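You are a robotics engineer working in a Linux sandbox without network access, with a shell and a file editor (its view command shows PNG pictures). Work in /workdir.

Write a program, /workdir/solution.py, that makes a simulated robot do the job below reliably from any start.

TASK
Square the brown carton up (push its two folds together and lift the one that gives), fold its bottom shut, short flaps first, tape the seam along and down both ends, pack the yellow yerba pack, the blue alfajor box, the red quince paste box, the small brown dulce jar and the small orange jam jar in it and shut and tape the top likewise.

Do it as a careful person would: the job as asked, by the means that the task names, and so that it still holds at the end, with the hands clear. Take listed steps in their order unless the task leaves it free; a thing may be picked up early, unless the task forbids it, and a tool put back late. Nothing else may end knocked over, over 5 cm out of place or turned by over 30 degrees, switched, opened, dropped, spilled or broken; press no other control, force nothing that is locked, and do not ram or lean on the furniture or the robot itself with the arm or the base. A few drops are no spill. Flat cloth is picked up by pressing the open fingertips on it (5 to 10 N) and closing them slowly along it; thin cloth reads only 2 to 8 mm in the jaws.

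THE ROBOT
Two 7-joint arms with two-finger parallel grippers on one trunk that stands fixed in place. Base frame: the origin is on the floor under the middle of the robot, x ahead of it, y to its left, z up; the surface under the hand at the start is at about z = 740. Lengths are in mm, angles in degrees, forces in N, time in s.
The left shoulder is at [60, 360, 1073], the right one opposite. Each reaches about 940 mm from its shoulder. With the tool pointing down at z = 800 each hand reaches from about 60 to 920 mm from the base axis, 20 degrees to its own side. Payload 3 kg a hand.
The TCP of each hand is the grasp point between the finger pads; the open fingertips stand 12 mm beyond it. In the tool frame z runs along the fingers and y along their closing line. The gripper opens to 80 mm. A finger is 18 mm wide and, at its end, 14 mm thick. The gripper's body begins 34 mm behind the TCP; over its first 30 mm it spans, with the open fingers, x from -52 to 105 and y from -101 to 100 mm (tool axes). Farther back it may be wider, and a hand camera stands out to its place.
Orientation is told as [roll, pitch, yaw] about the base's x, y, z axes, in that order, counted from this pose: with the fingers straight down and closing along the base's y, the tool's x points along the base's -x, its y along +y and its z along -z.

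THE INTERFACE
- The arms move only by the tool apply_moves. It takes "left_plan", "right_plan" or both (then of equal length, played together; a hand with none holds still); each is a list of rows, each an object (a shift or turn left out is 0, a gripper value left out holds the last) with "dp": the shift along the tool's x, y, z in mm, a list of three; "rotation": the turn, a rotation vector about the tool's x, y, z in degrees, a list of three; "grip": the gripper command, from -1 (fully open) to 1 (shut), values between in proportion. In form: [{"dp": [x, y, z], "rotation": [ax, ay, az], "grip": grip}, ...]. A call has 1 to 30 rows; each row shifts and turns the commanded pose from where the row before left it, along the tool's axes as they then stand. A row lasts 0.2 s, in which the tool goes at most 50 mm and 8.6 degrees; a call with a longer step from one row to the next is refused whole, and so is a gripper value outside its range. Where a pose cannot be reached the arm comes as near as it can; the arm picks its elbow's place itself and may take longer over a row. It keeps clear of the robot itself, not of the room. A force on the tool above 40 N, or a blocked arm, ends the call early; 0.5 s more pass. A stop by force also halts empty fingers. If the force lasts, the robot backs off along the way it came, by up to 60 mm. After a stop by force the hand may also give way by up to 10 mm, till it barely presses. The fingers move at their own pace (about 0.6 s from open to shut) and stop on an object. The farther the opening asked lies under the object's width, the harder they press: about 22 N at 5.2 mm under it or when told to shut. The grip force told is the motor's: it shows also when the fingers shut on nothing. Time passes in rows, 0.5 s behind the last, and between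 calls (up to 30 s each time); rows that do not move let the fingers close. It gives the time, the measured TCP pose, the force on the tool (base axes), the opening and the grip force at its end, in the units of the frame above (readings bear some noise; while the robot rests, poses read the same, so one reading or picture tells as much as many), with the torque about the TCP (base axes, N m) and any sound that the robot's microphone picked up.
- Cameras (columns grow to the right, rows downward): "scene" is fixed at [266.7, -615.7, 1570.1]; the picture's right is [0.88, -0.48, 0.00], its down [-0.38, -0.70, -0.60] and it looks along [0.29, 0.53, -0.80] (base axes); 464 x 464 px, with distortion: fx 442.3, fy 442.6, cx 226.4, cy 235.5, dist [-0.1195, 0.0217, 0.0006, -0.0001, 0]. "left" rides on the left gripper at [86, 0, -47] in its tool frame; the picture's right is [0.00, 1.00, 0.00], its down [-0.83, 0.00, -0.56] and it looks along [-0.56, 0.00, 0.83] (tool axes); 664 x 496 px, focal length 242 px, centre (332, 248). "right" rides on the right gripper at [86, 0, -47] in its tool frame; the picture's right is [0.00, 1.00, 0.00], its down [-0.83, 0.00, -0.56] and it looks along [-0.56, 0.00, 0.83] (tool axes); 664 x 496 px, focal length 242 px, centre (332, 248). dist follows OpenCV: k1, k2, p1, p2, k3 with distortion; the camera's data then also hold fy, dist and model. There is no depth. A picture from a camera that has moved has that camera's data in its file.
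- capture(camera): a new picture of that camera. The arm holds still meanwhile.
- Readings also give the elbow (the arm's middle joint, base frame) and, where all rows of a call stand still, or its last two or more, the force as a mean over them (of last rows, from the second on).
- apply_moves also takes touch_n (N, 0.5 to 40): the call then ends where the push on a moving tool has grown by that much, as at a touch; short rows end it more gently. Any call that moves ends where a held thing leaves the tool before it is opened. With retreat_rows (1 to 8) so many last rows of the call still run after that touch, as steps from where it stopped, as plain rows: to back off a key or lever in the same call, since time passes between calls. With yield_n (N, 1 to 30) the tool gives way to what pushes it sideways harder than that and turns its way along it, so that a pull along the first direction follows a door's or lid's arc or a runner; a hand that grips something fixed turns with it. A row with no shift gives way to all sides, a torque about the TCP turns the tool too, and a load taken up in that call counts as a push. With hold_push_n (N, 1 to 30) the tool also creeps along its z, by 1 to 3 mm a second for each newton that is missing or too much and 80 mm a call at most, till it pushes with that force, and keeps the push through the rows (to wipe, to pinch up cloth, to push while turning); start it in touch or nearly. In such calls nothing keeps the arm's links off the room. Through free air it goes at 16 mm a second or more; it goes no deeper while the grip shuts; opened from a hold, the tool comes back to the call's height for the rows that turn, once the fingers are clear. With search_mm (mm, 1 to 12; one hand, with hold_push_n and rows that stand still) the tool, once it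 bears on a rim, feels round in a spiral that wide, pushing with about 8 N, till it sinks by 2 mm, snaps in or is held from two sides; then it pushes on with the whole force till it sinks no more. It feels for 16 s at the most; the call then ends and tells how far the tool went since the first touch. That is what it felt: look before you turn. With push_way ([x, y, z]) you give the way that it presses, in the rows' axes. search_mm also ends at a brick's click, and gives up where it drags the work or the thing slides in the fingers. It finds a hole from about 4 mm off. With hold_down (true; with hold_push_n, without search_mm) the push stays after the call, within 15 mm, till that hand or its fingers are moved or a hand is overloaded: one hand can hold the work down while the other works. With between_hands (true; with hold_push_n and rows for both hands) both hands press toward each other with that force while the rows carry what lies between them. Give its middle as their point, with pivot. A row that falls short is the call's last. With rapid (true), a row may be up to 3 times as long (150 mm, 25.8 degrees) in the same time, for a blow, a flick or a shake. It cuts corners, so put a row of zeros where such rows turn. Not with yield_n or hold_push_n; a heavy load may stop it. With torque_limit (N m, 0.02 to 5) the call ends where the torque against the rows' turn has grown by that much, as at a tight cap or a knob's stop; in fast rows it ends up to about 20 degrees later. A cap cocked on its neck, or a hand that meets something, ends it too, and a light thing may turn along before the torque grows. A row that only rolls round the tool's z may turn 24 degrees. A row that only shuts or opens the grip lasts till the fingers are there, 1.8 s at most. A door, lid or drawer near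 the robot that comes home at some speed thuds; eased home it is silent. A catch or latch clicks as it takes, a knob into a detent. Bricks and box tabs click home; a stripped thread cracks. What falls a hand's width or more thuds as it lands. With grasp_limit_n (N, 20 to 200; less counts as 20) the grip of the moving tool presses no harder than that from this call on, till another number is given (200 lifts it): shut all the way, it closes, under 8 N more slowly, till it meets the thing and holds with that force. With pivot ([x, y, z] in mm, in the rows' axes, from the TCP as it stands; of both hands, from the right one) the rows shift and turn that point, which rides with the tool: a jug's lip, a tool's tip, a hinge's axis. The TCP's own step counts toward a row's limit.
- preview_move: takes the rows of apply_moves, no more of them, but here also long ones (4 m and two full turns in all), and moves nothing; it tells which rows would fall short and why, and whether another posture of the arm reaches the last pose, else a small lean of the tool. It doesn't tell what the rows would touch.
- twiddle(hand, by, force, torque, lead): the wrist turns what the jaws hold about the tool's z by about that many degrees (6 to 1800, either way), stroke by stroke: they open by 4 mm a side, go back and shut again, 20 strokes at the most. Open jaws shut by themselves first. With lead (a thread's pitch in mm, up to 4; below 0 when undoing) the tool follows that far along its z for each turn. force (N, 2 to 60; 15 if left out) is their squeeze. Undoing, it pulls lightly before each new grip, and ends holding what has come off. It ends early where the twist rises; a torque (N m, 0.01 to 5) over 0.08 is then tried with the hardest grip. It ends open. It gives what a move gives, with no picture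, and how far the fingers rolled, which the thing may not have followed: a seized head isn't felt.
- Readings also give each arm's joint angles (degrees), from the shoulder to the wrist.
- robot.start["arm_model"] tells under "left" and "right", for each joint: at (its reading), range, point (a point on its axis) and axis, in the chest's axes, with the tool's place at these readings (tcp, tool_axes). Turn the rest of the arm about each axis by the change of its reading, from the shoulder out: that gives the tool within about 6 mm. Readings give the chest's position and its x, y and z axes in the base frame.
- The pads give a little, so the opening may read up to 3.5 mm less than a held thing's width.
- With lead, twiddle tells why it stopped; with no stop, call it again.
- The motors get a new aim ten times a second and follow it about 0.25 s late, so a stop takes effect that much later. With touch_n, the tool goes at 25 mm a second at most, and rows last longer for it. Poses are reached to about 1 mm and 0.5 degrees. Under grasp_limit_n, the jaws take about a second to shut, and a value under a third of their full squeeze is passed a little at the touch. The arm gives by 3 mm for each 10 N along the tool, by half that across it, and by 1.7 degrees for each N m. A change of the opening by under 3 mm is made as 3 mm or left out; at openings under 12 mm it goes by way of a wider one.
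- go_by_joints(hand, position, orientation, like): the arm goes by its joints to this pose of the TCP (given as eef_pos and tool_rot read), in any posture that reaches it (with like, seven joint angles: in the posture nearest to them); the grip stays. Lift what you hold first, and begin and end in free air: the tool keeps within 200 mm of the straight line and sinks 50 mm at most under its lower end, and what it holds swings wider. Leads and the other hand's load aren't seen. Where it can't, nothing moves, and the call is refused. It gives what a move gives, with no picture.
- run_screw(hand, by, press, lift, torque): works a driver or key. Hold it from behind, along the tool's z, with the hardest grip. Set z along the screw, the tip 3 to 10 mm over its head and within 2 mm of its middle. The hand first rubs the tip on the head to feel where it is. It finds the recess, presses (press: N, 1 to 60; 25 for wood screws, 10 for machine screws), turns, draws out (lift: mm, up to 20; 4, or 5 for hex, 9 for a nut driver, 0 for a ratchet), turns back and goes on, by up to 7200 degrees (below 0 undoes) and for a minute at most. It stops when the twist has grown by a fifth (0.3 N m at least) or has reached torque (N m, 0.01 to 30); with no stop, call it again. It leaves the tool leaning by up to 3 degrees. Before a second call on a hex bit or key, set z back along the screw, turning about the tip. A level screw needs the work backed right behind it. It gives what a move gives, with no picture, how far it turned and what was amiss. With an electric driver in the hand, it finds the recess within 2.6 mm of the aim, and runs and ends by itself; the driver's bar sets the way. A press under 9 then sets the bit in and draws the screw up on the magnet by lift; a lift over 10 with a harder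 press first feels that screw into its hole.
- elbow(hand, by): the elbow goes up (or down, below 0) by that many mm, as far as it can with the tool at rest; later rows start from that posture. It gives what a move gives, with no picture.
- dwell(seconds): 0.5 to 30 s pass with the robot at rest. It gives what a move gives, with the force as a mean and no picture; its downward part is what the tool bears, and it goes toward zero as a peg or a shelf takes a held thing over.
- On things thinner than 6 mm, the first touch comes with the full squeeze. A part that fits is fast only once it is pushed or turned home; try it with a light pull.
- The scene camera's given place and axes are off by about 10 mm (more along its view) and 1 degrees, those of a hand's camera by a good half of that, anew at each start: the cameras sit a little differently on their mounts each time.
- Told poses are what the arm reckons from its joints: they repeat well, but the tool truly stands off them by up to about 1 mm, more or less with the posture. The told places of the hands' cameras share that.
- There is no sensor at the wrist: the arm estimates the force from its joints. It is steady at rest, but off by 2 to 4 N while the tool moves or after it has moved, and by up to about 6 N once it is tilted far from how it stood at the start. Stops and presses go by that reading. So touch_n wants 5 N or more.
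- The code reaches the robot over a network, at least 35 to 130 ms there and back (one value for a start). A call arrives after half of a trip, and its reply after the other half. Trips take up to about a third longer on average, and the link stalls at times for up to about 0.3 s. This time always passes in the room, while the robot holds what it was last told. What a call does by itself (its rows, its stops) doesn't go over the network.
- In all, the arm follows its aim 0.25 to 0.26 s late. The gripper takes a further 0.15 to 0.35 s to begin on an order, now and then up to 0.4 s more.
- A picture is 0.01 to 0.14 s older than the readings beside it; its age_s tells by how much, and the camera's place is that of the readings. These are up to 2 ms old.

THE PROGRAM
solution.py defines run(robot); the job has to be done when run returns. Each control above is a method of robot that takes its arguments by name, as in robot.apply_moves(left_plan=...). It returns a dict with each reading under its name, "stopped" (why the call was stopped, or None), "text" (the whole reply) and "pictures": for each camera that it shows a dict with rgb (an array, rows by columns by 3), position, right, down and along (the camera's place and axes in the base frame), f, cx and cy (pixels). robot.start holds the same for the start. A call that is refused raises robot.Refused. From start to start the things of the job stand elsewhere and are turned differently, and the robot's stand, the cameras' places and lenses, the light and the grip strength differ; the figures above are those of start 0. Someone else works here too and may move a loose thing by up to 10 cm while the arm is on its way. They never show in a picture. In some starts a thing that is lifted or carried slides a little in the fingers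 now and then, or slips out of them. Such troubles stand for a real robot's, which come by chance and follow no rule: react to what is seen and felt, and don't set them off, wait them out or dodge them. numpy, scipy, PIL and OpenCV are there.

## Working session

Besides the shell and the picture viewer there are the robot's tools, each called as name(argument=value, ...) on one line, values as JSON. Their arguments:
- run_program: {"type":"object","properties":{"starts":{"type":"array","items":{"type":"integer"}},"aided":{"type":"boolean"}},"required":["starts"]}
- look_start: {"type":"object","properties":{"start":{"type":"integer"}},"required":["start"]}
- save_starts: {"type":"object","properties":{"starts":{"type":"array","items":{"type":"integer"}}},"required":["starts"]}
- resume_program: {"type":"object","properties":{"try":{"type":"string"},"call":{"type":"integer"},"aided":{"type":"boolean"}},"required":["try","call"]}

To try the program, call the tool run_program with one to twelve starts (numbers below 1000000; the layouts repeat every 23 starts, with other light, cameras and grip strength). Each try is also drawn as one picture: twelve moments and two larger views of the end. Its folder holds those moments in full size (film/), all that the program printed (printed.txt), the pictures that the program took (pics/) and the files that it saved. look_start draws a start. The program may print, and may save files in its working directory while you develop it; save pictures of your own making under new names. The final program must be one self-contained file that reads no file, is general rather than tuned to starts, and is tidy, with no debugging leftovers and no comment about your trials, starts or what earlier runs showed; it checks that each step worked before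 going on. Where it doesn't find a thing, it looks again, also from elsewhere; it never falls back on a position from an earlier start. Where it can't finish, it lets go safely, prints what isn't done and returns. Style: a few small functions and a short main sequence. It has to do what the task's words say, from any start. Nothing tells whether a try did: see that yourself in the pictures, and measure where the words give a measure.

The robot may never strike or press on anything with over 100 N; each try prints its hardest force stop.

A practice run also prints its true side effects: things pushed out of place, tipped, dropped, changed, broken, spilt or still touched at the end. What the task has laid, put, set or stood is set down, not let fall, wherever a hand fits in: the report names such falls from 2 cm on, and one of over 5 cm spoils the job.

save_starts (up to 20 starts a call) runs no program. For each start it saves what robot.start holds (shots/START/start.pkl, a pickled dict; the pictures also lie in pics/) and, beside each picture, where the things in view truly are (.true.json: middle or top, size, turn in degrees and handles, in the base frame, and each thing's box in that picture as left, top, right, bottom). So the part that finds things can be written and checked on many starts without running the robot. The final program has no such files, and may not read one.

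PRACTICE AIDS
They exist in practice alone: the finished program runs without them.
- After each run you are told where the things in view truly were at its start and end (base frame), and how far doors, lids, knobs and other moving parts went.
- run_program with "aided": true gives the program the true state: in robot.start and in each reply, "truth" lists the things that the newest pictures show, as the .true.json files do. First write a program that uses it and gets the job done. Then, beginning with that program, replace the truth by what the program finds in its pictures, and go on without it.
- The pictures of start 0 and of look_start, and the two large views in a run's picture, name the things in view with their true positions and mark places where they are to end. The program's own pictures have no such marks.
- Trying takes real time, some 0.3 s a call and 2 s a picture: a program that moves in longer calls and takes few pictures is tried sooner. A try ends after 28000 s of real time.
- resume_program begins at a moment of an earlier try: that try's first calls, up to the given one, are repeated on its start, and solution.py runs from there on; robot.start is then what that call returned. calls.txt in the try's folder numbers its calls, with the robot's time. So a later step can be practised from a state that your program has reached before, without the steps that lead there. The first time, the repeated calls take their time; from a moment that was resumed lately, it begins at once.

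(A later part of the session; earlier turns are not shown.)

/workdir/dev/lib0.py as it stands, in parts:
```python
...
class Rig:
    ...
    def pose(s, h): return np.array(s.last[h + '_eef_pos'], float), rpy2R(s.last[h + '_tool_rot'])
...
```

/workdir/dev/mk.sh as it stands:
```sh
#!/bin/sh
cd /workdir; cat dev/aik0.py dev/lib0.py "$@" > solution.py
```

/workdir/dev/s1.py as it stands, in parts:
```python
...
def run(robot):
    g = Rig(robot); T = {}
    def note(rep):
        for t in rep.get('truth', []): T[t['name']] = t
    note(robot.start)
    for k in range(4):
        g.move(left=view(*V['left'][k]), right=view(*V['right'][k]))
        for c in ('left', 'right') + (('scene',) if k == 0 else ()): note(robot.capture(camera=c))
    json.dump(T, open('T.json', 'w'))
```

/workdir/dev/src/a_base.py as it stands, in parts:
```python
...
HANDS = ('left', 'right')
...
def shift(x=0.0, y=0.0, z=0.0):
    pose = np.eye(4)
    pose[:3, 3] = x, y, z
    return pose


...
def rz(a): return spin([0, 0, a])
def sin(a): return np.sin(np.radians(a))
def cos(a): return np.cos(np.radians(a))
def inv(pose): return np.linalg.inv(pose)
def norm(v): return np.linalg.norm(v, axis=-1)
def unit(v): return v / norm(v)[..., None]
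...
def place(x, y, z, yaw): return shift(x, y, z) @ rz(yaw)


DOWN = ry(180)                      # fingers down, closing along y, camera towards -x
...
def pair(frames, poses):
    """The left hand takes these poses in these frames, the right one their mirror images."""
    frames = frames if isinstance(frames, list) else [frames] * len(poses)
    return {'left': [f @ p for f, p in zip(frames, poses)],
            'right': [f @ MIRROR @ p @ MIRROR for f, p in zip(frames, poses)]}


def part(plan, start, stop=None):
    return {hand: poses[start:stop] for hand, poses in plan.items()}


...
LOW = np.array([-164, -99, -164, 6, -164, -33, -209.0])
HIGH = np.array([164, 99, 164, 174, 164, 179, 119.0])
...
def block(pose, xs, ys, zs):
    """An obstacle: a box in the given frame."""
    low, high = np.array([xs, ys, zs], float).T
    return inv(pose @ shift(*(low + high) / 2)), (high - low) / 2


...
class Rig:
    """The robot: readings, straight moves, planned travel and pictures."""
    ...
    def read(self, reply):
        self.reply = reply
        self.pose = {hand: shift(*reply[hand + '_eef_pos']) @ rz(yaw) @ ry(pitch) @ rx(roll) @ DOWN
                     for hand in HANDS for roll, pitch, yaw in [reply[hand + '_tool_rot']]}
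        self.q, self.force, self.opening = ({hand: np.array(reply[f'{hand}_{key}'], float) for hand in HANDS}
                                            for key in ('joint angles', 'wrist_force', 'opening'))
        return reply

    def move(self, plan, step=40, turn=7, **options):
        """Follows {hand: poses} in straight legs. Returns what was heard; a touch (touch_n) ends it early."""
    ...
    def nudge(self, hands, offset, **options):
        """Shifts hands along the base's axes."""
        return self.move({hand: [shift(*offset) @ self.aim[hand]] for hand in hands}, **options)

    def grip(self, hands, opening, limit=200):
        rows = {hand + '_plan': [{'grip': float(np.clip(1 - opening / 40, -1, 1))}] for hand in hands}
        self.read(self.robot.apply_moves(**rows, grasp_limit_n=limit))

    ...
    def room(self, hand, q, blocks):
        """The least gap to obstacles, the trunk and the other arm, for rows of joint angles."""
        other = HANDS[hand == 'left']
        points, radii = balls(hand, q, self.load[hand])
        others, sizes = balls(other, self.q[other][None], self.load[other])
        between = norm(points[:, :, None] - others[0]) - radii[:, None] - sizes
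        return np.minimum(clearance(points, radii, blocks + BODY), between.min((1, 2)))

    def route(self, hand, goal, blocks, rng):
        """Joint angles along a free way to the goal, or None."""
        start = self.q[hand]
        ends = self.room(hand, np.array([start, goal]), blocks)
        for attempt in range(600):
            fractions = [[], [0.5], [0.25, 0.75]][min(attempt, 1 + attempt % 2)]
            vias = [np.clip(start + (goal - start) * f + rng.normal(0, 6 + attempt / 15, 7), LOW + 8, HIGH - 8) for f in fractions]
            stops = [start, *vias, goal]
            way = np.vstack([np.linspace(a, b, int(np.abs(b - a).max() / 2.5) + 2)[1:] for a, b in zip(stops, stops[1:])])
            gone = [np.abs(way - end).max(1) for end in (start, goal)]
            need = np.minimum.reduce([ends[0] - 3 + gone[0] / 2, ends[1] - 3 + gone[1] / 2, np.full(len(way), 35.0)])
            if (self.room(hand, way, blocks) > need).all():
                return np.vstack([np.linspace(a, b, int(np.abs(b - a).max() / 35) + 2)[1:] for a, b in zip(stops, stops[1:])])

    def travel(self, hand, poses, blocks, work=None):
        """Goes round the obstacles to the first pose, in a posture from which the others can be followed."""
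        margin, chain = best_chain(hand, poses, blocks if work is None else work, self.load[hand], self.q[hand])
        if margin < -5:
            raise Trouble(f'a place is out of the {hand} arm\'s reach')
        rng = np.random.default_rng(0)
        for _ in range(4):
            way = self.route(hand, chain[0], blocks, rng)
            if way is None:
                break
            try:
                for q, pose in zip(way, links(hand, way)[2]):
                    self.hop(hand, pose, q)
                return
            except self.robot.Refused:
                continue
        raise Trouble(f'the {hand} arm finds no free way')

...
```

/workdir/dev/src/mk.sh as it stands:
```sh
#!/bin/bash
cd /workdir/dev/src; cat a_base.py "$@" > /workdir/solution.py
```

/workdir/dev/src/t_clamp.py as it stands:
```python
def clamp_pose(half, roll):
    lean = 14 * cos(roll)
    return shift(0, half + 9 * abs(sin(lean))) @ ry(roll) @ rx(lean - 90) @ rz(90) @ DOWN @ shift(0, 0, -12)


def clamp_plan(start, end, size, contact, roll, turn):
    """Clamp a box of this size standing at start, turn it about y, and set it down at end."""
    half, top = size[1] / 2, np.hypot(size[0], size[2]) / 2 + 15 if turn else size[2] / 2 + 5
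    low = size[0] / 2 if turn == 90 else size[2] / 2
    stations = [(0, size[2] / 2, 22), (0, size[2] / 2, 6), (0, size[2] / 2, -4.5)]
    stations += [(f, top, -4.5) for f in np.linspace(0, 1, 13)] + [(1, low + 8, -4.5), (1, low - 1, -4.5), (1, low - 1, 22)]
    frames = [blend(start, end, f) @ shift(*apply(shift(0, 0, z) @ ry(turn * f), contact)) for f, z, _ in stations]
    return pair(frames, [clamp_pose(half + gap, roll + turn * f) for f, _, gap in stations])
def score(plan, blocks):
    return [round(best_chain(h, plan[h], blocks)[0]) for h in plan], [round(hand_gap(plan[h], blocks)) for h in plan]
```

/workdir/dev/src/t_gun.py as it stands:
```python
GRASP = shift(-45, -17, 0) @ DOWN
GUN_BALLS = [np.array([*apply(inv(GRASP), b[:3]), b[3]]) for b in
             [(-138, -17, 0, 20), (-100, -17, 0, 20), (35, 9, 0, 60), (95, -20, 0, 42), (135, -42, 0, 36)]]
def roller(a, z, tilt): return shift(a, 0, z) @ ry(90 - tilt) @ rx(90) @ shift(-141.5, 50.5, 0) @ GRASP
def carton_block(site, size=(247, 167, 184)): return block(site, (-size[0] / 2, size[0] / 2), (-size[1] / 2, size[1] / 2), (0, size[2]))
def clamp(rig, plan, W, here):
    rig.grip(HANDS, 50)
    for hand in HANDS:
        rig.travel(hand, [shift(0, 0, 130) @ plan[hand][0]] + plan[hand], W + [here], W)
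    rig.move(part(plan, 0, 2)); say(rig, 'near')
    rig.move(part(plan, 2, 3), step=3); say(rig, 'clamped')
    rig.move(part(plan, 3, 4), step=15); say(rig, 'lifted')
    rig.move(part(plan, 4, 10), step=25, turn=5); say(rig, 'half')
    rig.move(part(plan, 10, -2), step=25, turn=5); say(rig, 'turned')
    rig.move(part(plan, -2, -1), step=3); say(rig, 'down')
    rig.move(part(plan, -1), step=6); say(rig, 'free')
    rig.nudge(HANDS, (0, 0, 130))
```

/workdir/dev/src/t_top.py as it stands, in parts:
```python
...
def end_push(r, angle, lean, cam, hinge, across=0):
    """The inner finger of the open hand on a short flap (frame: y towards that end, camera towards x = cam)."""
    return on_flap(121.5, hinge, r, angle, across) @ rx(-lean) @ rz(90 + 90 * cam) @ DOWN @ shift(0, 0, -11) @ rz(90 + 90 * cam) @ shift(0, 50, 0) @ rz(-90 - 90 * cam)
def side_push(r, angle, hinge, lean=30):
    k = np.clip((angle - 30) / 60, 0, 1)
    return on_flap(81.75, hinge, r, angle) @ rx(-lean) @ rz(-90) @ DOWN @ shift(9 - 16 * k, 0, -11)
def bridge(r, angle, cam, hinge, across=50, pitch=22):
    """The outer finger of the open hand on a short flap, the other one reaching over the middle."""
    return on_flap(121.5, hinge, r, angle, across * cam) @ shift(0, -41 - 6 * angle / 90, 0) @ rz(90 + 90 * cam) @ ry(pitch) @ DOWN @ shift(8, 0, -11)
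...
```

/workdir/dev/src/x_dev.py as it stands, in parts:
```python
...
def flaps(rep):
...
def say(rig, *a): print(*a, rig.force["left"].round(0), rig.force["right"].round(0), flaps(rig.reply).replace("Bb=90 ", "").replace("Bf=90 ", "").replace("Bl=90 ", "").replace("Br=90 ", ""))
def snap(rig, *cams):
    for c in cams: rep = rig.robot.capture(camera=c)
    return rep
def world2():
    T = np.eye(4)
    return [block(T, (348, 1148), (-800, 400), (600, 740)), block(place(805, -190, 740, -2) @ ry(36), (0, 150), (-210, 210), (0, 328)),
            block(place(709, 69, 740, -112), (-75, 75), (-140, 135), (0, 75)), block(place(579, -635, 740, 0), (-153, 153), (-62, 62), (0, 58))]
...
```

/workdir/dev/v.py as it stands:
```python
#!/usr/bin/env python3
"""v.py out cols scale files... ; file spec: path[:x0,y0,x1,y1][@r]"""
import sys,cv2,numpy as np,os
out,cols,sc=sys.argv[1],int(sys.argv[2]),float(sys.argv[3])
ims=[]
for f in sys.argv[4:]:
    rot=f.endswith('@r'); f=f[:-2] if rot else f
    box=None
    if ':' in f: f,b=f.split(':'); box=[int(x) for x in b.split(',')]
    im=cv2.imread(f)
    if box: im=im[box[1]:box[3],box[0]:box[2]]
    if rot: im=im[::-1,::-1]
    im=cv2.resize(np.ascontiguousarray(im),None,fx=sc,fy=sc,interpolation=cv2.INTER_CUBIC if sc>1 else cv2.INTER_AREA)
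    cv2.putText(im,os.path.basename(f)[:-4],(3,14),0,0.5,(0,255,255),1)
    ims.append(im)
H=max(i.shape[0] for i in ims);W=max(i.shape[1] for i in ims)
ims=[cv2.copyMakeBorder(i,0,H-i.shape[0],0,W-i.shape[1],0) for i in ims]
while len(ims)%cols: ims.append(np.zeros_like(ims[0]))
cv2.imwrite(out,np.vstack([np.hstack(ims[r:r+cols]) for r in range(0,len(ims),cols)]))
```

```bash
cd /workdir/dev; R=../runs/031_start2/pics; python3 v.py a.png 3 0.8 $R/229_left.png $R/231_left.png $R/233_left.png ../runs/030_start2/pics/199_left.png ../runs/029_start2/pics/190_left.png ../runs/029_start2/pics/191_right.png@r; cat ../runs/030_start2/printed.txt | head -8 | cut -c1-120;  grep -v '^[a-z]*_\|^chest\|^right j' ../runs/029_start2/printed.txt | cut -c1-60 | head -40
```

```text
Bb=90 Bf=90 Bl=90 Br=90 C[486, -120, 871] y-148 t90 Tr=0 w=88
Bb=90 Bf=90 Bl=90 C[486, -120, 871] y-148 t90 Tf=1 Tl=0 Tr=0 w=88
[-3. -1.  5.] [-0. -0.  5.] Bb=90 Bf=90 Bl=90 C[486, -120, 871] y-148 t90 Tf=1 Tl=0 Tr=0 w=88
-20 934 10 [1. 0. 4.] [-3.  1.  5.] Bb=90 Bf=90 Bl=90 C[486, -120, 871] y-148  [-45.  18.   0.] ['heard: rip, rip']
-70 934 22 [ 2. -0.  2.] [-3.  1.  5.] Bb=90 Bf=90 Bl=90 C[486, -120, 871] y-148  [-45.  17.   0.] ['heard: rip']
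-115 934 35 [ 0. -2.  0.] [-4.  1.  6.] Bb=90 Bf=90 Bl=90 C[486, -120, 871] y-148  [-46.  17.   0.] ['heard: rip']
-126 934 39 [-1. -1.  4.] [-3. -0.  4.] Bb=90 Bf=90 Bl=90 C[486, -120, 871] y-148  [-46.  18.   0.] 
-132 930 45 [ 1. -0. -4.] [-2.  2.  5.] Bb=90 Bf=90 Bl=90 C[487, -120, 871] y-148  [-45.  18.   0.] 
138 870 [ 0.1 -1.8 -0.6] [ 0.9 -1.8 10.5] Bb=90 Bf=90  gun i
135.5 870 [ 0.3  0.3 -1.7] [ 0.8 -1.7 10.4] Bb=90 Bf=90  gun
134.5 870 [ 0.6 -0.  -1.6] [ 1.1 -1.9 10.5] Bb=90 Bf=90  gun
133.5 870 [-0.2 -0.3 -2.3] [ 0.7 -1.7 10.7] Bb=90 Bf=90  gun
133.5 880 [-2.3  1.2 -3.6] [ 0.8 -1.6 10.6] Bb=90 Bf=90  gun
133.5 900 [-1.1  0.6 -3.3] [ 0.7 -1.5 10.8] Bb=90 Bf=90  gun
133.5 920 [-0.6 -0.7 -3. ] [ 0.8 -1.5 10.7] Bb=90 Bf=90  gun
132.5932667397366 928.75 [-0.1  1.2 -2.4] [ 0.9 -1.6 10.6] B
128.75 933.69134295109 [-1.  -0.4 -2.4] [ 0.8 -1.6 10.7] Bb=
123.5 935.5 [-0.1  0.3 -0.8] [ 0.7 -1.4 10.8] Bb=90 Bf=90  g
110 934.5 [1.1 0.7 4.9] [ 1.1 -1.9  9.2] Bb=90 Bf=90  gun in
90 934.5 [ 0.5 -0.1  6.9] [ 1.4 -1.8  9. ] Bb=90 Bf=90  gun 
60 934.5 [1.7 1.2 6.9] [ 1.4 -1.5  9.2] Bb=90 Bf=90  gun in 
30 934.5 [1.  0.3 5.9] [ 1.2 -1.9  9. ] Bb=90 Bf=90  gun in 
time: 335.2
heard: rip
Bb=90 Bf=90 Bl=90 Br=90 C[486, -120, 871] y-148 t90 Tf=2 Tr=
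```

View /workdir/dev/a.png

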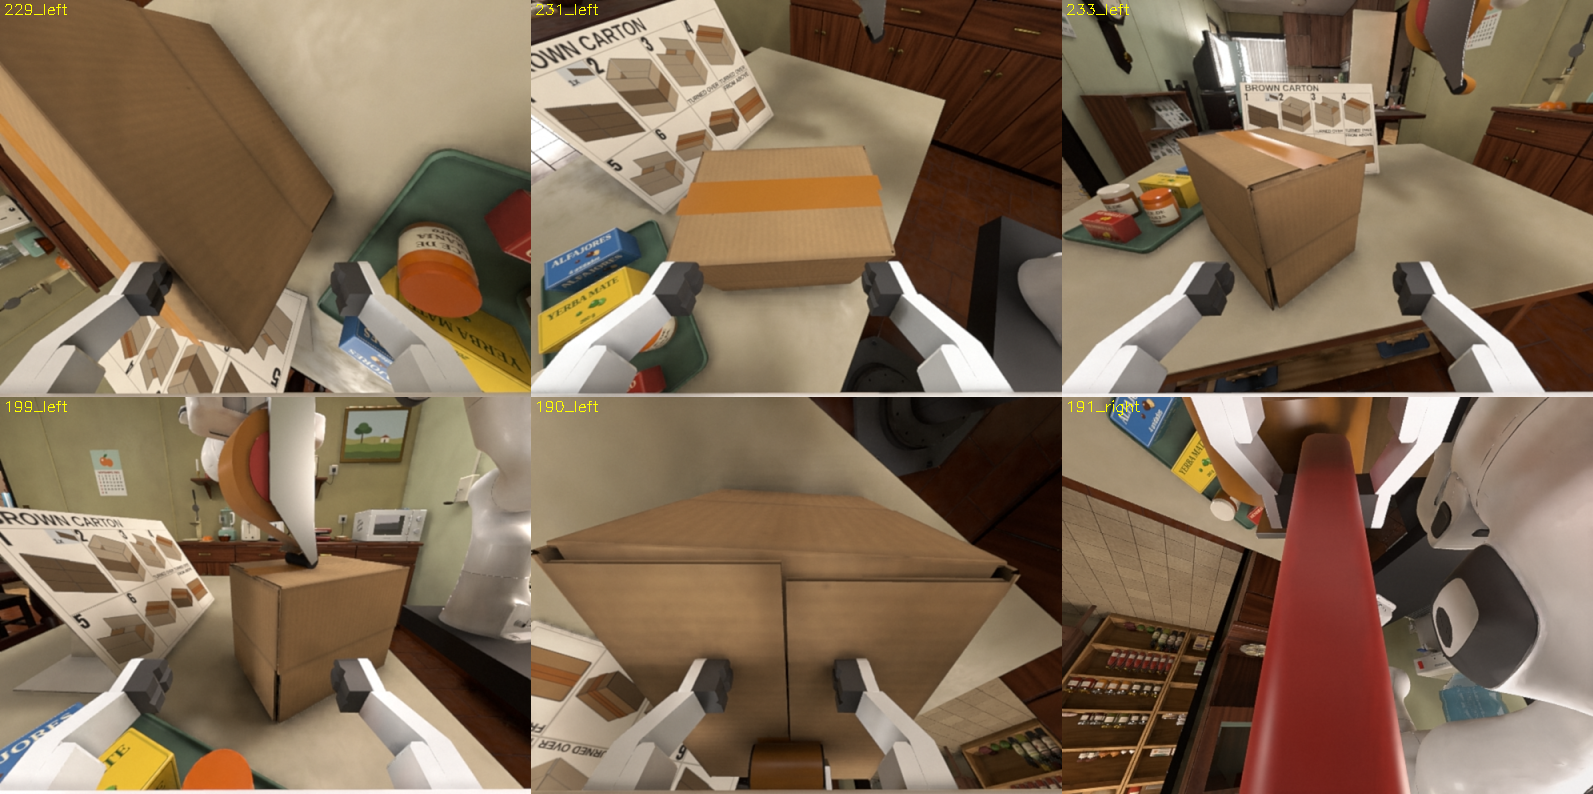

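```bash
cd /workdir/dev/src; cat > t_tape.py <<'EOF'
def tape_way(top):
    """Gun poses in the carton's frame: up the far end, along the seam, down the near end, and the cut."""
    stations = [(175, top + 30, 0), (150, top - 54, 0), (128, top - 54, 0), (128, top - 3, 0)]
    stations += [(120 + 8 * cos(a), top - 3 + 13.5 * sin(a), 0) for a in (30, 60, 90)] + [(40, top + 10.5, 0), (-110, top + 10.5, 36)]
    stations += [(-120 - 9 * sin(a), top - 3 + 13.5 * cos(a), 40 + a / 6) for a in (0, 30, 60, 90)]
    stations += [(-129, top - 54, 55), (-131, top - 54, 36), (-165, top - 54, 36), (-175, top + 20, 36)]
    return [roller(*s) for s in stations]
def hold_way(top, along):
    return [shift(along, 0, top + z) @ DOWN for z in (110, 50, 4)]
def tape(rig, site, top, W):
    C = [block(site, (-124, 124), (-84, 84), (0, top + 50))]
    way = [site @ p for p in tape_way(top)]; first, second = ([site @ p for p in hold_way(top, a)] for a in (-80, 65))
    rig.grip(['left'], 80); rig.travel('left', first, W + C, W)
    rig.move({'left': first[1:]}, step=8); say(rig, 'held')
    rig.travel('right', way, W + C, W)
    def run(a, b, **k): print(a, rig.move({'right': way[a:b]}, **k).count('rip'), end=' '); say(rig, rig.reply['text'].count('snap'))
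    run(1, 2, step=20); run(2, 3, step=3); run(3, 4, step=5); run(4, 7, step=3); run(7, 8, step=8)
    aside = site @ shift(-60, 190, top + 90) @ DOWN
    rig.move({'left': [first[1], aside]}, step=20)
    run(8, 9, step=8, turn=3)
    rig.travel('left', second, W + C, W); rig.move({'left': second[1:]}, step=8); say(rig, 'held')
    run(9, 13, step=3, turn=3); run(13, 14, step=5); run(14, 15, turn=2); run(15, 17, step=10)
    rig.move({'left': second[:1]})
def look(rig, hand, eye, target, W):
    z = unit(np.array(target, float) - eye); x = unit(np.cross(z, [0, 0, 1.])); want = np.eye(4); want[:3] = np.column_stack([-x, -np.cross(z, x), z, eye])
    cam = np.eye(4); cam[:3, :3] = Rotation.from_matrix(np.array([[0, 1, 0], [-0.83, 0, -0.56], [-0.56, 0, 0.83]]).T).as_matrix(); cam[:3, 3] = 86, 0, -47
    rig.travel(hand, [want @ inv(cam)], W); return rig.robot.capture(camera=hand)
EOF
cat > e21j.py <<'EOF'
def run(robot):
    rig = Rig(robot); W = world2(); W.pop(2); site = place(504, -200.5, 740, 15); C = [block(site, (-124, 124), (-128, 128), (0, 184))]
    far, near = site @ rz(-90), site @ rz(90)
    st = [(-18, -18, 66, 30), (0, 0, 66, 30), (20, 20, 64, 30), (40, 40, 60, 35), (40, 70, 52, 40), (40, 97, 45, 40), (65, 97, 45, 40), (88, 97, 45, 40)]
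    plan = {'right': [far @ bridge(70 + 3 * max(a, 0) / 90, a, 1, 99, 50, 6) for a, _, _, _ in st],
            'left': [near @ end_push(r, b, lean, 1, 99, 12) for _, b, r, lean in st]}
    for h in plan: plan[h].insert(0, shift(0, 0, 70) @ plan[h][0])
    away = [site @ shift(0, y, z) @ inv(site) @ plan['left'][-1] for y, z in ((5, 40), (50, 110))]
    A = [site @ side_push(68, a, 103, 42) for a in (-50, -30, -10, 10, 30, 45)]; A.insert(0, shift(0, 20, 90) @ A[0])
    A2 = [site @ side_push(r, a, 103, 42) for r, a in ((60, 70), (50, 85), (48, 95))]
    B = [site @ rz(180) @ side_push(r, a, 103, 42) for r, a in ((68, -50), (68, -30), (68, 0), (68, 30), (58, 60), (50, 85), (48, 95))]
    out = [site @ shift(0, y, z) @ inv(site) @ plan['right'][-1] for y, z in ((-10, 50), (-80, 130))] + [shift(0, 0, 90) @ B[0]]
    print(score({'left': plan['left'] + away, 'right': plan['right'] + out + B}, W), score({'left': A + A2}, W))
    rig.nudge(['left'], (-60, 150, 60)); rig.grip(HANDS, 80)
    rig.travel('right', plan['right'] + out + B, W + C, W); rig.travel('left', plan['left'] + away, W + C, W)
    rig.move(part(plan, 1, 2), step=20)
    for k in range(2, 9): rig.move(part(plan, k, k + 1), step=7); say(rig, 'short', k)
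    rig.move({'left': away}, step=10); say(rig, 'let go'); snap(rig, 'right')
    rig.grip(['left'], 50); rig.travel('left', A + A2, W + C, W)
    for p in A[1:]: rig.move({'left': [p]}, step=8)
    say(rig, 'A'); snap(rig, 'right', 'scene')
    rig.move({'right': out}, step=12); say(rig, 'out')
    rig.move({'left': A2}, step=8); say(rig, 'A shut')
    rig.grip(['right'], 50); rig.move({'right': B}, step=8); say(rig, 'B')
    rig.move(pair(site, [side_push(48, a, 103, 42) for a in (70, 50, 30)] + [shift(0, 60, 100) @ side_push(58, 20, 103, 42)]), step=12); say(rig, 'free')
    print(flaps(snap(rig, 'left', 'scene')))
EOF
./mk.sh x_dev.py t_clamp.py t_gun.py t_top.py t_tape.py e21j.py
```

```text
(no output)
```

resume_program(try="045_start2", call=372, aided=true)

```text
start 2: the program crashed; ended at 707 s after 6 calls; force stops 0; side effects: none; picture: runs/048_start2/film.png
truly, at the start (base frame, mm): brown carton middle [560.0, -235.0, 742.0], turned -90.0 degrees; yellow yerba pack middle [721.0, 64.0, 775.0], turned -112.0 degrees; brown carton inside top [515.0, -235.0, 823.0], turned -90.0 degrees; blue alfajor box middle [806.0, 29.0, 771.0], turned -112.0 degrees; red quince paste box middle [596.0, 115.0, 767.0], turned -112.0 degrees; small brown dulce jar middle [671.0, 140.0, 779.0], turned -112.0 degrees; small orange jam jar middle [632.0, 44.0, 779.0], turned -112.0 degrees; brown carton front bottom flap middle [469.0, -235.0, 742.0], turned to 0.0 degrees (shut 90.0, open 0.0); brown carton left bottom flap middle [473.0, -195.0, 748.0], turned to 0.0 degrees (shut 90.0, open 0.0); brown carton back bottom flap middle [469.0, -395.0, 751.0], turned to 0.0 degrees (shut 90.0, open 0.0); brown carton left wall middle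 [560.0, -195.0, 748.0], turned to 2.0 degrees (shut 90.0, open 0.0); brown carton back wall middle [560.0, -395.0, 751.0], turned to 178.0 degrees (shut 90.0, open 0.0); brown carton front top flap middle [651.0, -235.0, 742.0], turned to 0.0 degrees (shut 90.0, open 0.0); brown carton left top flap middle [647.0, -195.0, 748.0], turned to 0.0 degrees (shut 90.0, open 0.0); brown carton back top flap middle [651.0, -395.0, 751.0], turned to 0.0 degrees (shut 90.0, open 0.0); green parts tray middle [709.0, 69.0, 746.0], turned -112.0 degrees
truly, at the end (base frame, mm): brown carton middle [480.0, -122.0, 792.0], turned 15.0 degrees; yellow yerba pack middle [422.0, -228.0, 777.0], turned -78.0 degrees; blue alfajor box middle [601.0, -199.0, 773.0], turned 106.0 degrees; red quince paste box middle [464.0, -218.0, 769.0], turned -79.0 degrees; small brown dulce jar middle [527.0, -225.0, 777.0], turned -75.0 degrees; small orange jam jar middle [509.0, -167.0, 777.0], turned -75.0 degrees; brown carton front top flap middle [475.0, -101.0, 878.0], turned to -31.3 degrees (shut 90.0, open 0.0); brown carton back top flap middle [533.0, -300.0, 877.0], turned to -32.2 degrees (shut 90.0, open 0.0); brown carton left top flap middle [385.0, -231.0, 880.0], turned to -1.3 degrees (shut 90.0, open 0.0); brown carton right top flap middle [622.0, -169.0, 880.0], turned to -0.7 degrees (shut 90.0, open 0.0); brown carton back wall middle [528.0, -279.0, 792.0], turned to 92.4 degrees (shut 90.0, open 0.0); brown carton left wall middle [386.0, -231.0, 792.0], turned to 87.6 degrees (shut 90.0, open 0.0); brown carton front bottom flap middle [491.0, -161.0, 742.0], turned to 90.0 degrees (shut 90.0, open 0.0); red tape gun middle [580.0, -635.0, 769.0], turned 0.0 degrees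; brown carton right wall middle [622.0, -170.0, 792.0], turned to 87.6 degrees (shut 90.0, open 0.0); brown carton left bottom flap middle [425.0, -219.0, 745.0], turned to 89.7 degrees (shut 90.0, open 0.0)
truly, parts that move: brown carton front bottom flap turns from 90 (shut) to 0 (open) degrees: 0 at the start, 0 to 90 on the way, 90 at the end; brown carton left bottom flap turns from 90 (shut) to 0 (open) degrees: 0 at the start, 0 to 89.7 on the way, 89.7 at the end; brown carton back bottom flap turns from 90 (shut) to 0 (open) degrees: 0 at the start, 0 to 90 on the way, 90 at the end; brown carton left wall turns from 90 (shut) to 0 (open) degrees: 2 at the start, 2 to 87.6 on the way, 87.6 at the end; brown carton back wall turns from 90 (shut) to 0 (open) degrees: 178 at the start, 92.4 to 178 on the way, 92.4 at the end; brown carton front top flap turns from 90 (shut) to 0 (open) degrees: 0 at the start, -31.3 to 0 on the way, -31.3 at the end; brown carton left top flap turns from 90 (shut) to 0 (open) degrees: 0 at the start, -1.3 to 0 on the way, -1.3 at the end; brown carton back top flap turns from 90 (shut) to 0 (open) degrees: 0 at the start, -32.2 to 0 on the way, -32.2 at the end
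([40, 31], [34, 87]) ([39], [87])
Traceback (most recent call last):
  File "solution.py", line 409, in run
    rig.travel('right', plan['right'] + out + B, W + C, W); rig.travel('left', plan['left'] + away, W + C, W)
    ~~~~~~~~~~^^^^^^^^^^^^^^^^^^^^^^^^^^^^^^^^^^^^^^^^^^^^
  File "solution.py", line 282, in travel
    raise Trouble(f'the {hand} arm finds no free way')
<run_path>.Trouble: the right arm finds no free way
```

```bash
cd /workdir/dev/src; python3 - <<'EOF'
s = open('a_base.py').read()
a = s.index("    def route(self"); b = s.index("    def travel(self")
s = s[:a] + '''    def route(self, hand, goal, blocks, rng):
        """Joint angles along a free way to the goal, or None: two trees grow towards each other."""
        start = self.q[hand]
        gaps = self.room(hand, np.array([start, goal]), blocks)

        def advance(a, b):
            way = np.linspace(a, b, int(np.abs(b - a).max() / 2.5) + 2)
            need = np.minimum(*[gap - 3 + np.abs(way - end).max(1) / 2 for gap, end in zip(gaps, (start, goal))])
            free = self.room(hand, way, blocks) > np.minimum(need, 35)
            return b if free.all() else way[max(free.argmin() - 2, 0)]

        trees = [[start]], [[goal]]
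        for attempt in range(2000):
            target = start + (goal - start) * rng.random() + rng.normal(0, min(attempt, 10 + attempt / 20), 7)
            target = np.clip(target, LOW + 8, HIGH - 8)
            for tree in trees[::-1] if attempt % 2 else trees:
                path = tree[norm(np.array([p[-1] for p in tree]) - target).argmin()]
                target = advance(path[-1], target)
                tree.append(path + [target])
            if norm(trees[0][-1][-1] - trees[1][-1][-1]) == 0:
                stops, way = trees[0][-1][1:] + trees[1][-1][-2::-1], [start]
                while stops:
                    k = max([0] + [k for k, stop in enumerate(stops) if advance(way[-1], stop) is stop])
                    way += list(np.linspace(way[-1], stops[k], int(np.abs(stops[k] - way[-1]).max() / 35) + 2)[1:])
                    stops = stops[k + 1:]
                return np.array(way[1:])

''' + s[b:]
open('a_base.py', 'w').write(s)
EOF
./mk.sh x_dev.py t_clamp.py t_gun.py t_top.py t_tape.py e21j.py
```

```text
(no output)
```

resume_program(try="045_start2", call=372, aided=true)

```text
start 2: the program crashed; ended at 707 s after 6 calls; force stops 0; side effects: none; picture: runs/049_start2/film.png
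truly, at the start (base frame, mm): brown carton middle [560.0, -235.0, 742.0], turned -90.0 degrees; yellow yerba pack middle [721.0, 64.0, 775.0], turned -112.0 degrees; brown carton inside top [515.0, -235.0, 823.0], turned -90.0 degrees; blue alfajor box middle [806.0, 29.0, 771.0], turned -112.0 degrees; red quince paste box middle [596.0, 115.0, 767.0], turned -112.0 degrees; small brown dulce jar middle [671.0, 140.0, 779.0], turned -112.0 degrees; small orange jam jar middle [632.0, 44.0, 779.0], turned -112.0 degrees; brown carton front bottom flap middle [469.0, -235.0, 742.0], turned to 0.0 degrees (shut 90.0, open 0.0); brown carton left bottom flap middle [473.0, -195.0, 748.0], turned to 0.0 degrees (shut 90.0, open 0.0); brown carton back bottom flap middle [469.0, -395.0, 751.0], turned to 0.0 degrees (shut 90.0, open 0.0); brown carton left wall middle [560.0, -195.0, 748.0], turned to 2.0 degrees (shut 90.0, open 0.0); brown carton back wall middle [560.0, -395.0, 751.0], turned to 178.0 degrees (shut 90.0, open 0.0); brown carton front top flap middle [651.0, -235.0, 742.0], turned to 0.0 degrees (shut 90.0, open 0.0); brown carton left top flap middle [647.0, -195.0, 748.0], turned to 0.0 degrees (shut 90.0, open 0.0); brown carton back top flap middle [651.0, -395.0, 751.0], turned to 0.0 degrees (shut 90.0, open 0.0); green parts tray middle [709.0, 69.0, 746.0], turned -112.0 degrees
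truly, at the end (base frame, mm): brown carton middle [480.0, -122.0, 792.0], turned 15.0 degrees; yellow yerba pack middle [422.0, -228.0, 777.0], turned -78.0 degrees; blue alfajor box middle [601.0, -199.0, 773.0], turned 106.0 degrees; red quince paste box middle [464.0, -218.0, 769.0], turned -79.0 degrees; small brown dulce jar middle [527.0, -225.0, 777.0], turned -75.0 degrees; small orange jam jar middle [509.0, -167.0, 777.0], turned -75.0 degrees; brown carton front top flap middle [475.0, -101.0, 878.0], turned to -31.3 degrees (shut 90.0, open 0.0); brown carton back top flap middle [533.0, -300.0, 877.0], turned to -32.2 degrees (shut 90.0, open 0.0); brown carton left top flap middle [385.0, -231.0, 880.0], turned to -1.3 degrees (shut 90.0, open 0.0); brown carton right top flap middle [622.0, -169.0, 880.0], turned to -0.7 degrees (shut 90.0, open 0.0); brown carton back wall middle [528.0, -279.0, 792.0], turned to 92.4 degrees (shut 90.0, open 0.0); brown carton left wall middle [386.0, -231.0, 792.0], turned to 87.6 degrees (shut 90.0, open 0.0); brown carton front bottom flap middle [491.0, -161.0, 742.0], turned to 90.0 degrees (shut 90.0, open 0.0); red tape gun middle [580.0, -635.0, 769.0], turned 0.0 degrees; brown carton right wall middle [622.0, -170.0, 792.0], turned to 87.6 degrees (shut 90.0, open 0.0); brown carton left bottom flap middle [425.0, -219.0, 745.0], turned to 89.7 degrees (shut 90.0, open 0.0)
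truly, parts that move: brown carton front bottom flap turns from 90 (shut) to 0 (open) degrees: 0 at the start, 0 to 90 on the way, 90 at the end; brown carton left bottom flap turns from 90 (shut) to 0 (open) degrees: 0 at the start, 0 to 89.7 on the way, 89.7 at the end; brown carton back bottom flap turns from 90 (shut) to 0 (open) degrees: 0 at the start, 0 to 90 on the way, 90 at the end; brown carton left wall turns from 90 (shut) to 0 (open) degrees: 2 at the start, 2 to 87.6 on the way, 87.6 at the end; brown carton back wall turns from 90 (shut) to 0 (open) degrees: 178 at the start, 92.4 to 178 on the way, 92.4 at the end; brown carton front top flap turns from 90 (shut) to 0 (open) degrees: 0 at the start, -31.3 to 0 on the way, -31.3 at the end; brown carton left top flap turns from 90 (shut) to 0 (open) degrees: 0 at the start, -1.3 to 0 on the way, -1.3 at the end; brown carton back top flap turns from 90 (shut) to 0 (open) degrees: 0 at the start, -32.2 to 0 on the way, -32.2 at the end
([40, 31], [34, 87]) ([39], [87])
Traceback (most recent call last):
  File "solution.py", line 422, in run
    rig.travel('right', plan['right'] + out + B, W + C, W); rig.travel('left', plan['left'] + away, W + C, W)
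    ~~~~~~~~~~^^^^^^^^^^^^^^^^^^^^^^^^^^^^^^^^^^^^^^^^^^^^
  File "solution.py", line 295, in travel
    raise Trouble(f'the {hand} arm finds no free way')
<run_path>.Trouble: the right arm finds no free way
```

```bash
cd /workdir/runs; tail -7 049_start2/calls.txt | cut -c1-330; ls 049_start2
```

```text
368 697.2 s apply_moves
369 698.4 s apply_moves
370 699.9 s apply_moves
371 701.3 s apply_moves
372 701.4 s capture
373 703.9 s apply_moves
374 705.9 s apply_moves
calls.txt
film
film.png
pics
printed.txt
solution.py
```

```bash
cd /workdir/dev/src; cat >> x_dev.py <<'EOF'
_hop = Rig.hop
def _loud_hop(self, hand, pose, q):
    try: _hop(self, hand, pose, q)
    except self.robot.Refused as e: print('REFUSED', hand, self.q[hand], q, pose[:3, 3], str(e)[:200]); raise
Rig.hop = _loud_hop
EOF
./mk.sh x_dev.py t_clamp.py t_gun.py t_top.py t_tape.py e21j.py
```

```text
(no output)
```

resume_program(try="045_start2", call=372, aided=true)

```text
start 2: the program crashed; ended at 707 s after 6 calls; force stops 0; side effects: none; picture: runs/050_start2/film.png
truly, at the start (base frame, mm): brown carton middle [560.0, -235.0, 742.0], turned -90.0 degrees; yellow yerba pack middle [721.0, 64.0, 775.0], turned -112.0 degrees; brown carton inside top [515.0, -235.0, 823.0], turned -90.0 degrees; blue alfajor box middle [806.0, 29.0, 771.0], turned -112.0 degrees; red quince paste box middle [596.0, 115.0, 767.0], turned -112.0 degrees; small brown dulce jar middle [671.0, 140.0, 779.0], turned -112.0 degrees; small orange jam jar middle [632.0, 44.0, 779.0], turned -112.0 degrees; brown carton front bottom flap middle [469.0, -235.0, 742.0], turned to 0.0 degrees (shut 90.0, open 0.0); brown carton left bottom flap middle [473.0, -195.0, 748.0], turned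 to 0.0 degrees (shut 90.0, open 0.0); brown carton back bottom flap middle [469.0, -395.0, 751.0], turned to 0.0 degrees (shut 90.0, open 0.0); brown carton left wall middle [560.0, -195.0, 748.0], turned to 2.0 degrees (shut 90.0, open 0.0); brown carton back wall middle [560.0, -395.0, 751.0], turned to 178.0 degrees (shut 90.0, open 0.0); brown carton front top flap middle [651.0, -235.0, 742.0], turned to 0.0 degrees (shut 90.0, open 0.0); brown carton left top flap middle [647.0, -195.0, 748.0], turned to 0.0 degrees (shut 90.0, open 0.0); brown carton back top flap middle [651.0, -395.0, 751.0], turned to 0.0 degrees (shut 90.0, open 0.0); green parts tray middle [709.0, 69.0, 746.0], turned -112.0 degrees
truly, at the end (base frame, mm): brown carton middle [480.0, -122.0, 792.0], turned 15.0 degrees; yellow yerba pack middle [422.0, -228.0, 777.0], turned -78.0 degrees; blue alfajor box middle [601.0, -199.0, 773.0], turned 106.0 degrees; red quince paste box middle [464.0, -218.0, 769.0], turned -79.0 degrees; small brown dulce jar middle [527.0, -225.0, 777.0], turned -75.0 degrees; small orange jam jar middle [509.0, -167.0, 777.0], turned -75.0 degrees; brown carton front top flap middle [475.0, -101.0, 878.0], turned to -31.3 degrees (shut 90.0, open 0.0); brown carton back top flap middle [533.0, -300.0, 877.0], turned to -32.2 degrees (shut 90.0, open 0.0); brown carton left top flap middle [385.0, -231.0, 880.0], turned to -1.3 degrees (shut 90.0, open 0.0); brown carton right top flap middle [622.0, -169.0, 880.0], turned to -0.7 degrees (shut 90.0, open 0.0); brown carton back wall middle [528.0, -279.0, 792.0], turned to 92.4 degrees (shut 90.0, open 0.0); brown carton left wall middle [386.0, -231.0, 792.0], turned to 87.6 degrees (shut 90.0, open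 0.0); brown carton front bottom flap middle [491.0, -161.0, 742.0], turned to 90.0 degrees (shut 90.0, open 0.0); red tape gun middle [580.0, -635.0, 769.0], turned 0.0 degrees; brown carton right wall middle [622.0, -170.0, 792.0], turned to 87.6 degrees (shut 90.0, open 0.0); brown carton left bottom flap middle [425.0, -219.0, 745.0], turned to 89.7 degrees (shut 90.0, open 0.0)
truly, parts that move: brown carton front bottom flap turns from 90 (shut) to 0 (open) degrees: 0 at the start, 0 to 90 on the way, 90 at the end; brown carton left bottom flap turns from 90 (shut) to 0 (open) degrees: 0 at the start, 0 to 89.7 on the way, 89.7 at the end; brown carton back bottom flap turns from 90 (shut) to 0 (open) degrees: 0 at the start, 0 to 90 on the way, 90 at the end; brown carton left wall turns from 90 (shut) to 0 (open) degrees: 2 at the start, 2 to 87.6 on the way, 87.6 at the end; brown carton back wall turns from 90 (shut) to 0 (open) degrees: 178 at the start, 92.4 to 178 on the way, 92.4 at the end; brown carton front top flap turns from 90 (shut) to 0 (open) degrees: 0 at the start, -31.3 to 0 on the way, -31.3 at the end; brown carton left top flap turns from 90 (shut) to 0 (open) degrees: 0 at the start, -1.3 to 0 on the way, -1.3 at the end; brown carton back top flap turns from 90 (shut) to 0 (open) degrees: 0 at the start, -32.2 to 0 on the way, -32.2 at the end
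([40, 31], [34, 87]) ([39], [87])
REFUSED right [  29.8   -8.4  -43.6  127.7    1.4   62.  -119. ] [ 29.8  10.5 -15.6 118.8  -4.1  51.2 -88. ] [ 620.4 -228.1  986.7] it found no way there; nothing moved
REFUSED right [  29.8   -8.4  -43.6  127.7    1.4   62.  -119. ] [ 29.8  10.5 -15.6 118.8  -4.1  51.2 -88. ] [ 620.4 -228.1  986.7] it found no way there; nothing moved
REFUSED right [  29.8   -8.4  -43.6  127.7    1.4   62.  -119. ] [ 29.8  10.5 -15.6 118.8  -4.1  51.2 -88. ] [ 620.4 -228.1  986.7] it found no way there; nothing moved
REFUSED right [  29.8   -8.4  -43.6  127.7    1.4   62.  -119. ] [ 29.8  10.5 -15.6 118.8  -4.1  51.2 -88. ] [ 620.4 -228.1  986.7] it found no way there; nothing moved
Traceback (most recent call last):
  File "solution.py", line 427, in run
    rig.travel('right', plan['right'] + out + B, W + C, W); rig.travel('left', plan['left'] + away, W + C, W)
    ~~~~~~~~~~^^^^^^^^^^^^^^^^^^^^^^^^^^^^^^^^^^^^^^^^^^^^
  File "solution.py", line 295, in travel
    raise Trouble(f'the {hand} arm finds no free way')
<run_path>.Trouble: the right arm finds no free way
```

```bash
cd /workdir/dev/src; python3 - <<'EOF'
s = open('x_dev.py').read()
s = s.replace("print('REFUSED', hand, self.q[hand], q, pose[:3, 3], str(e)[:200])", "print('REFUSED', hand, self.q['left'].round(), self.q['right'].round(), q.round(), self.room(hand, np.linspace(self.q[hand], q, 4), []).round())")
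open('x_dev.py', 'w').write(s)
s = open('e21j.py').read()
s = s.replace("    rig.travel('right', plan['right'] + out + B, W + C, W);", """    for k in range(4):
        try: rig.travel('right', plan['right'] + out + B, W + C, W); break
        except Trouble: rig.nudge(['left'], (0, 50, 0))
    print('ok', rig.room('right', rig.q['right'][None], []))
   """)
open('e21j.py', 'w').write(s)
s = open('a_base.py').read()
s = s.replace("for _ in range(4):\n            way", "for _ in range(1):\n            way")
open('a_base.py', 'w').write(s)
EOF
./mk.sh x_dev.py t_clamp.py t_gun.py t_top.py t_tape.py e21j.py; python3 -m py_compile /workdir/solution.py
```

```text
(no output)
```

resume_program(try="045_start2", call=372, aided=true)

```text
start 2: the program crashed; ended at 710 s after 6 calls; force stops 0; side effects: none; picture: runs/051_start2/film.png
truly, at the start (base frame, mm): brown carton middle [560.0, -235.0, 742.0], turned -90.0 degrees; yellow yerba pack middle [721.0, 64.0, 775.0], turned -112.0 degrees; brown carton inside top [515.0, -235.0, 823.0], turned -90.0 degrees; blue alfajor box middle [806.0, 29.0, 771.0], turned -112.0 degrees; red quince paste box middle [596.0, 115.0, 767.0], turned -112.0 degrees; small brown dulce jar middle [671.0, 140.0, 779.0], turned -112.0 degrees; small orange jam jar middle [632.0, 44.0, 779.0], turned -112.0 degrees; brown carton front bottom flap middle [469.0, -235.0, 742.0], turned to 0.0 degrees (shut 90.0, open 0.0); brown carton left bottom flap middle [473.0, -195.0, 748.0], turned to 0.0 degrees (shut 90.0, open 0.0); brown carton back bottom flap middle [469.0, -395.0, 751.0], turned to 0.0 degrees (shut 90.0, open 0.0); brown carton left wall middle [560.0, -195.0, 748.0], turned to 2.0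 degrees (shut 90.0, open 0.0); brown carton back wall middle [560.0, -395.0, 751.0], turned to 178.0 degrees (shut 90.0, open 0.0); brown carton front top flap middle [651.0, -235.0, 742.0], turned to 0.0 degrees (shut 90.0, open 0.0); brown carton left top flap middle [647.0, -195.0, 748.0], turned to 0.0 degrees (shut 90.0, open 0.0); brown carton back top flap middle [651.0, -395.0, 751.0], turned to 0.0 degrees (shut 90.0, open 0.0); green parts tray middle [709.0, 69.0, 746.0], turned -112.0 degrees
truly, at the end (base frame, mm): brown carton middle [480.0, -122.0, 792.0], turned 15.0 degrees; yellow yerba pack middle [422.0, -228.0, 777.0], turned -78.0 degrees; blue alfajor box middle [601.0, -199.0, 773.0], turned 106.0 degrees; red quince paste box middle [464.0, -218.0, 769.0], turned -79.0 degrees; small brown dulce jar middle [527.0, -225.0, 777.0], turned -75.0 degrees; small orange jam jar middle [509.0, -167.0, 777.0], turned -75.0 degrees; brown carton right top flap middle [622.0, -169.0, 880.0], turned to -0.7 degrees (shut 90.0, open 0.0); brown carton back top flap middle [533.0, -300.0, 877.0], turned to -32.2 degrees (shut 90.0, open 0.0); brown carton right wall middle [622.0, -170.0, 792.0], turned to 87.6 degrees (shut 90.0, open 0.0); brown carton front top flap middle [475.0, -101.0, 878.0], turned to -31.3 degrees (shut 90.0, open 0.0); brown carton back wall middle [528.0, -279.0, 792.0], turned to 92.4 degrees (shut 90.0, open 0.0); brown carton right bottom flap middle [583.0, -181.0, 745.0], turned to 89.7 degrees (shut 90.0, open 0.0); brown carton left top flap middle [385.0, -231.0, 880.0], turned to -1.3 degrees (shut 90.0, open 0.0); brown carton back bottom flap middle [517.0, -239.0, 742.0], turned to 90.0 degrees (shut 90.0,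 open 0.0); brown carton front bottom flap middle [491.0, -161.0, 742.0], turned to 90.0 degrees (shut 90.0, open 0.0); brown carton left wall middle [386.0, -231.0, 792.0], turned to 87.6 degrees (shut 90.0, open 0.0)
truly, parts that move: brown carton front bottom flap turns from 90 (shut) to 0 (open) degrees: 0 at the start, 0 to 90 on the way, 90 at the end; brown carton left bottom flap turns from 90 (shut) to 0 (open) degrees: 0 at the start, 0 to 0 on the way, 0 at the end; brown carton back bottom flap turns from 90 (shut) to 0 (open) degrees: 0 at the start, 0 to 90 on the way, 90 at the end; brown carton left wall turns from 90 (shut) to 0 (open) degrees: 2 at the start, 2 to 87.6 on the way, 87.6 at the end; brown carton back wall turns from 90 (shut) to 0 (open) degrees: 178 at the start, 92.4 to 178 on the way, 92.4 at the end; brown carton front top flap turns from 90 (shut) to 0 (open) degrees: 0 at the start, -31.3 to 0 on the way, -31.3 at the end; brown carton left top flap turns from 90 (shut) to 0 (open) degrees: 0 at the start, -1.3 to 0 on the way, -1.3 at the end; brown carton back top flap turns from 90 (shut) to 0 (open) degrees: 0 at the start, -32.2 to 0 on the way, -32.2 at the end
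([40, 31], [34, 87]) ([39], [87])
REFUSED right [ 52.  13.  -3. 104. -10.  86. -24.] [  30.   -8.  -44.  128.    1.   62. -119.] [ 30.  10. -16. 119.  -4.  51. -88.] [249. 175.  99.  24.]
ok [75.]
REFUSED left [ 50.   7.  -4. 113. -12.  83. -26.] [ 28.  10. -14. 119.  -4.  51. -88.] [ 52.  16.   4. 112. -25.  78. -12.] [75. 50. 37. 39.]
Traceback (most recent call last):
  File "solution.py", line 431, in run
    rig.travel('left', plan['left'] + away, W + C, W)
    ~~~~~~~~~~^^^^^^^^^^^^^^^^^^^^^^^^^^^^^^^^^^^^^^^
  File "solution.py", line 295, in travel
    raise Trouble(f'the {hand} arm finds no free way')
<run_path>.Trouble: the left arm finds no free way
```

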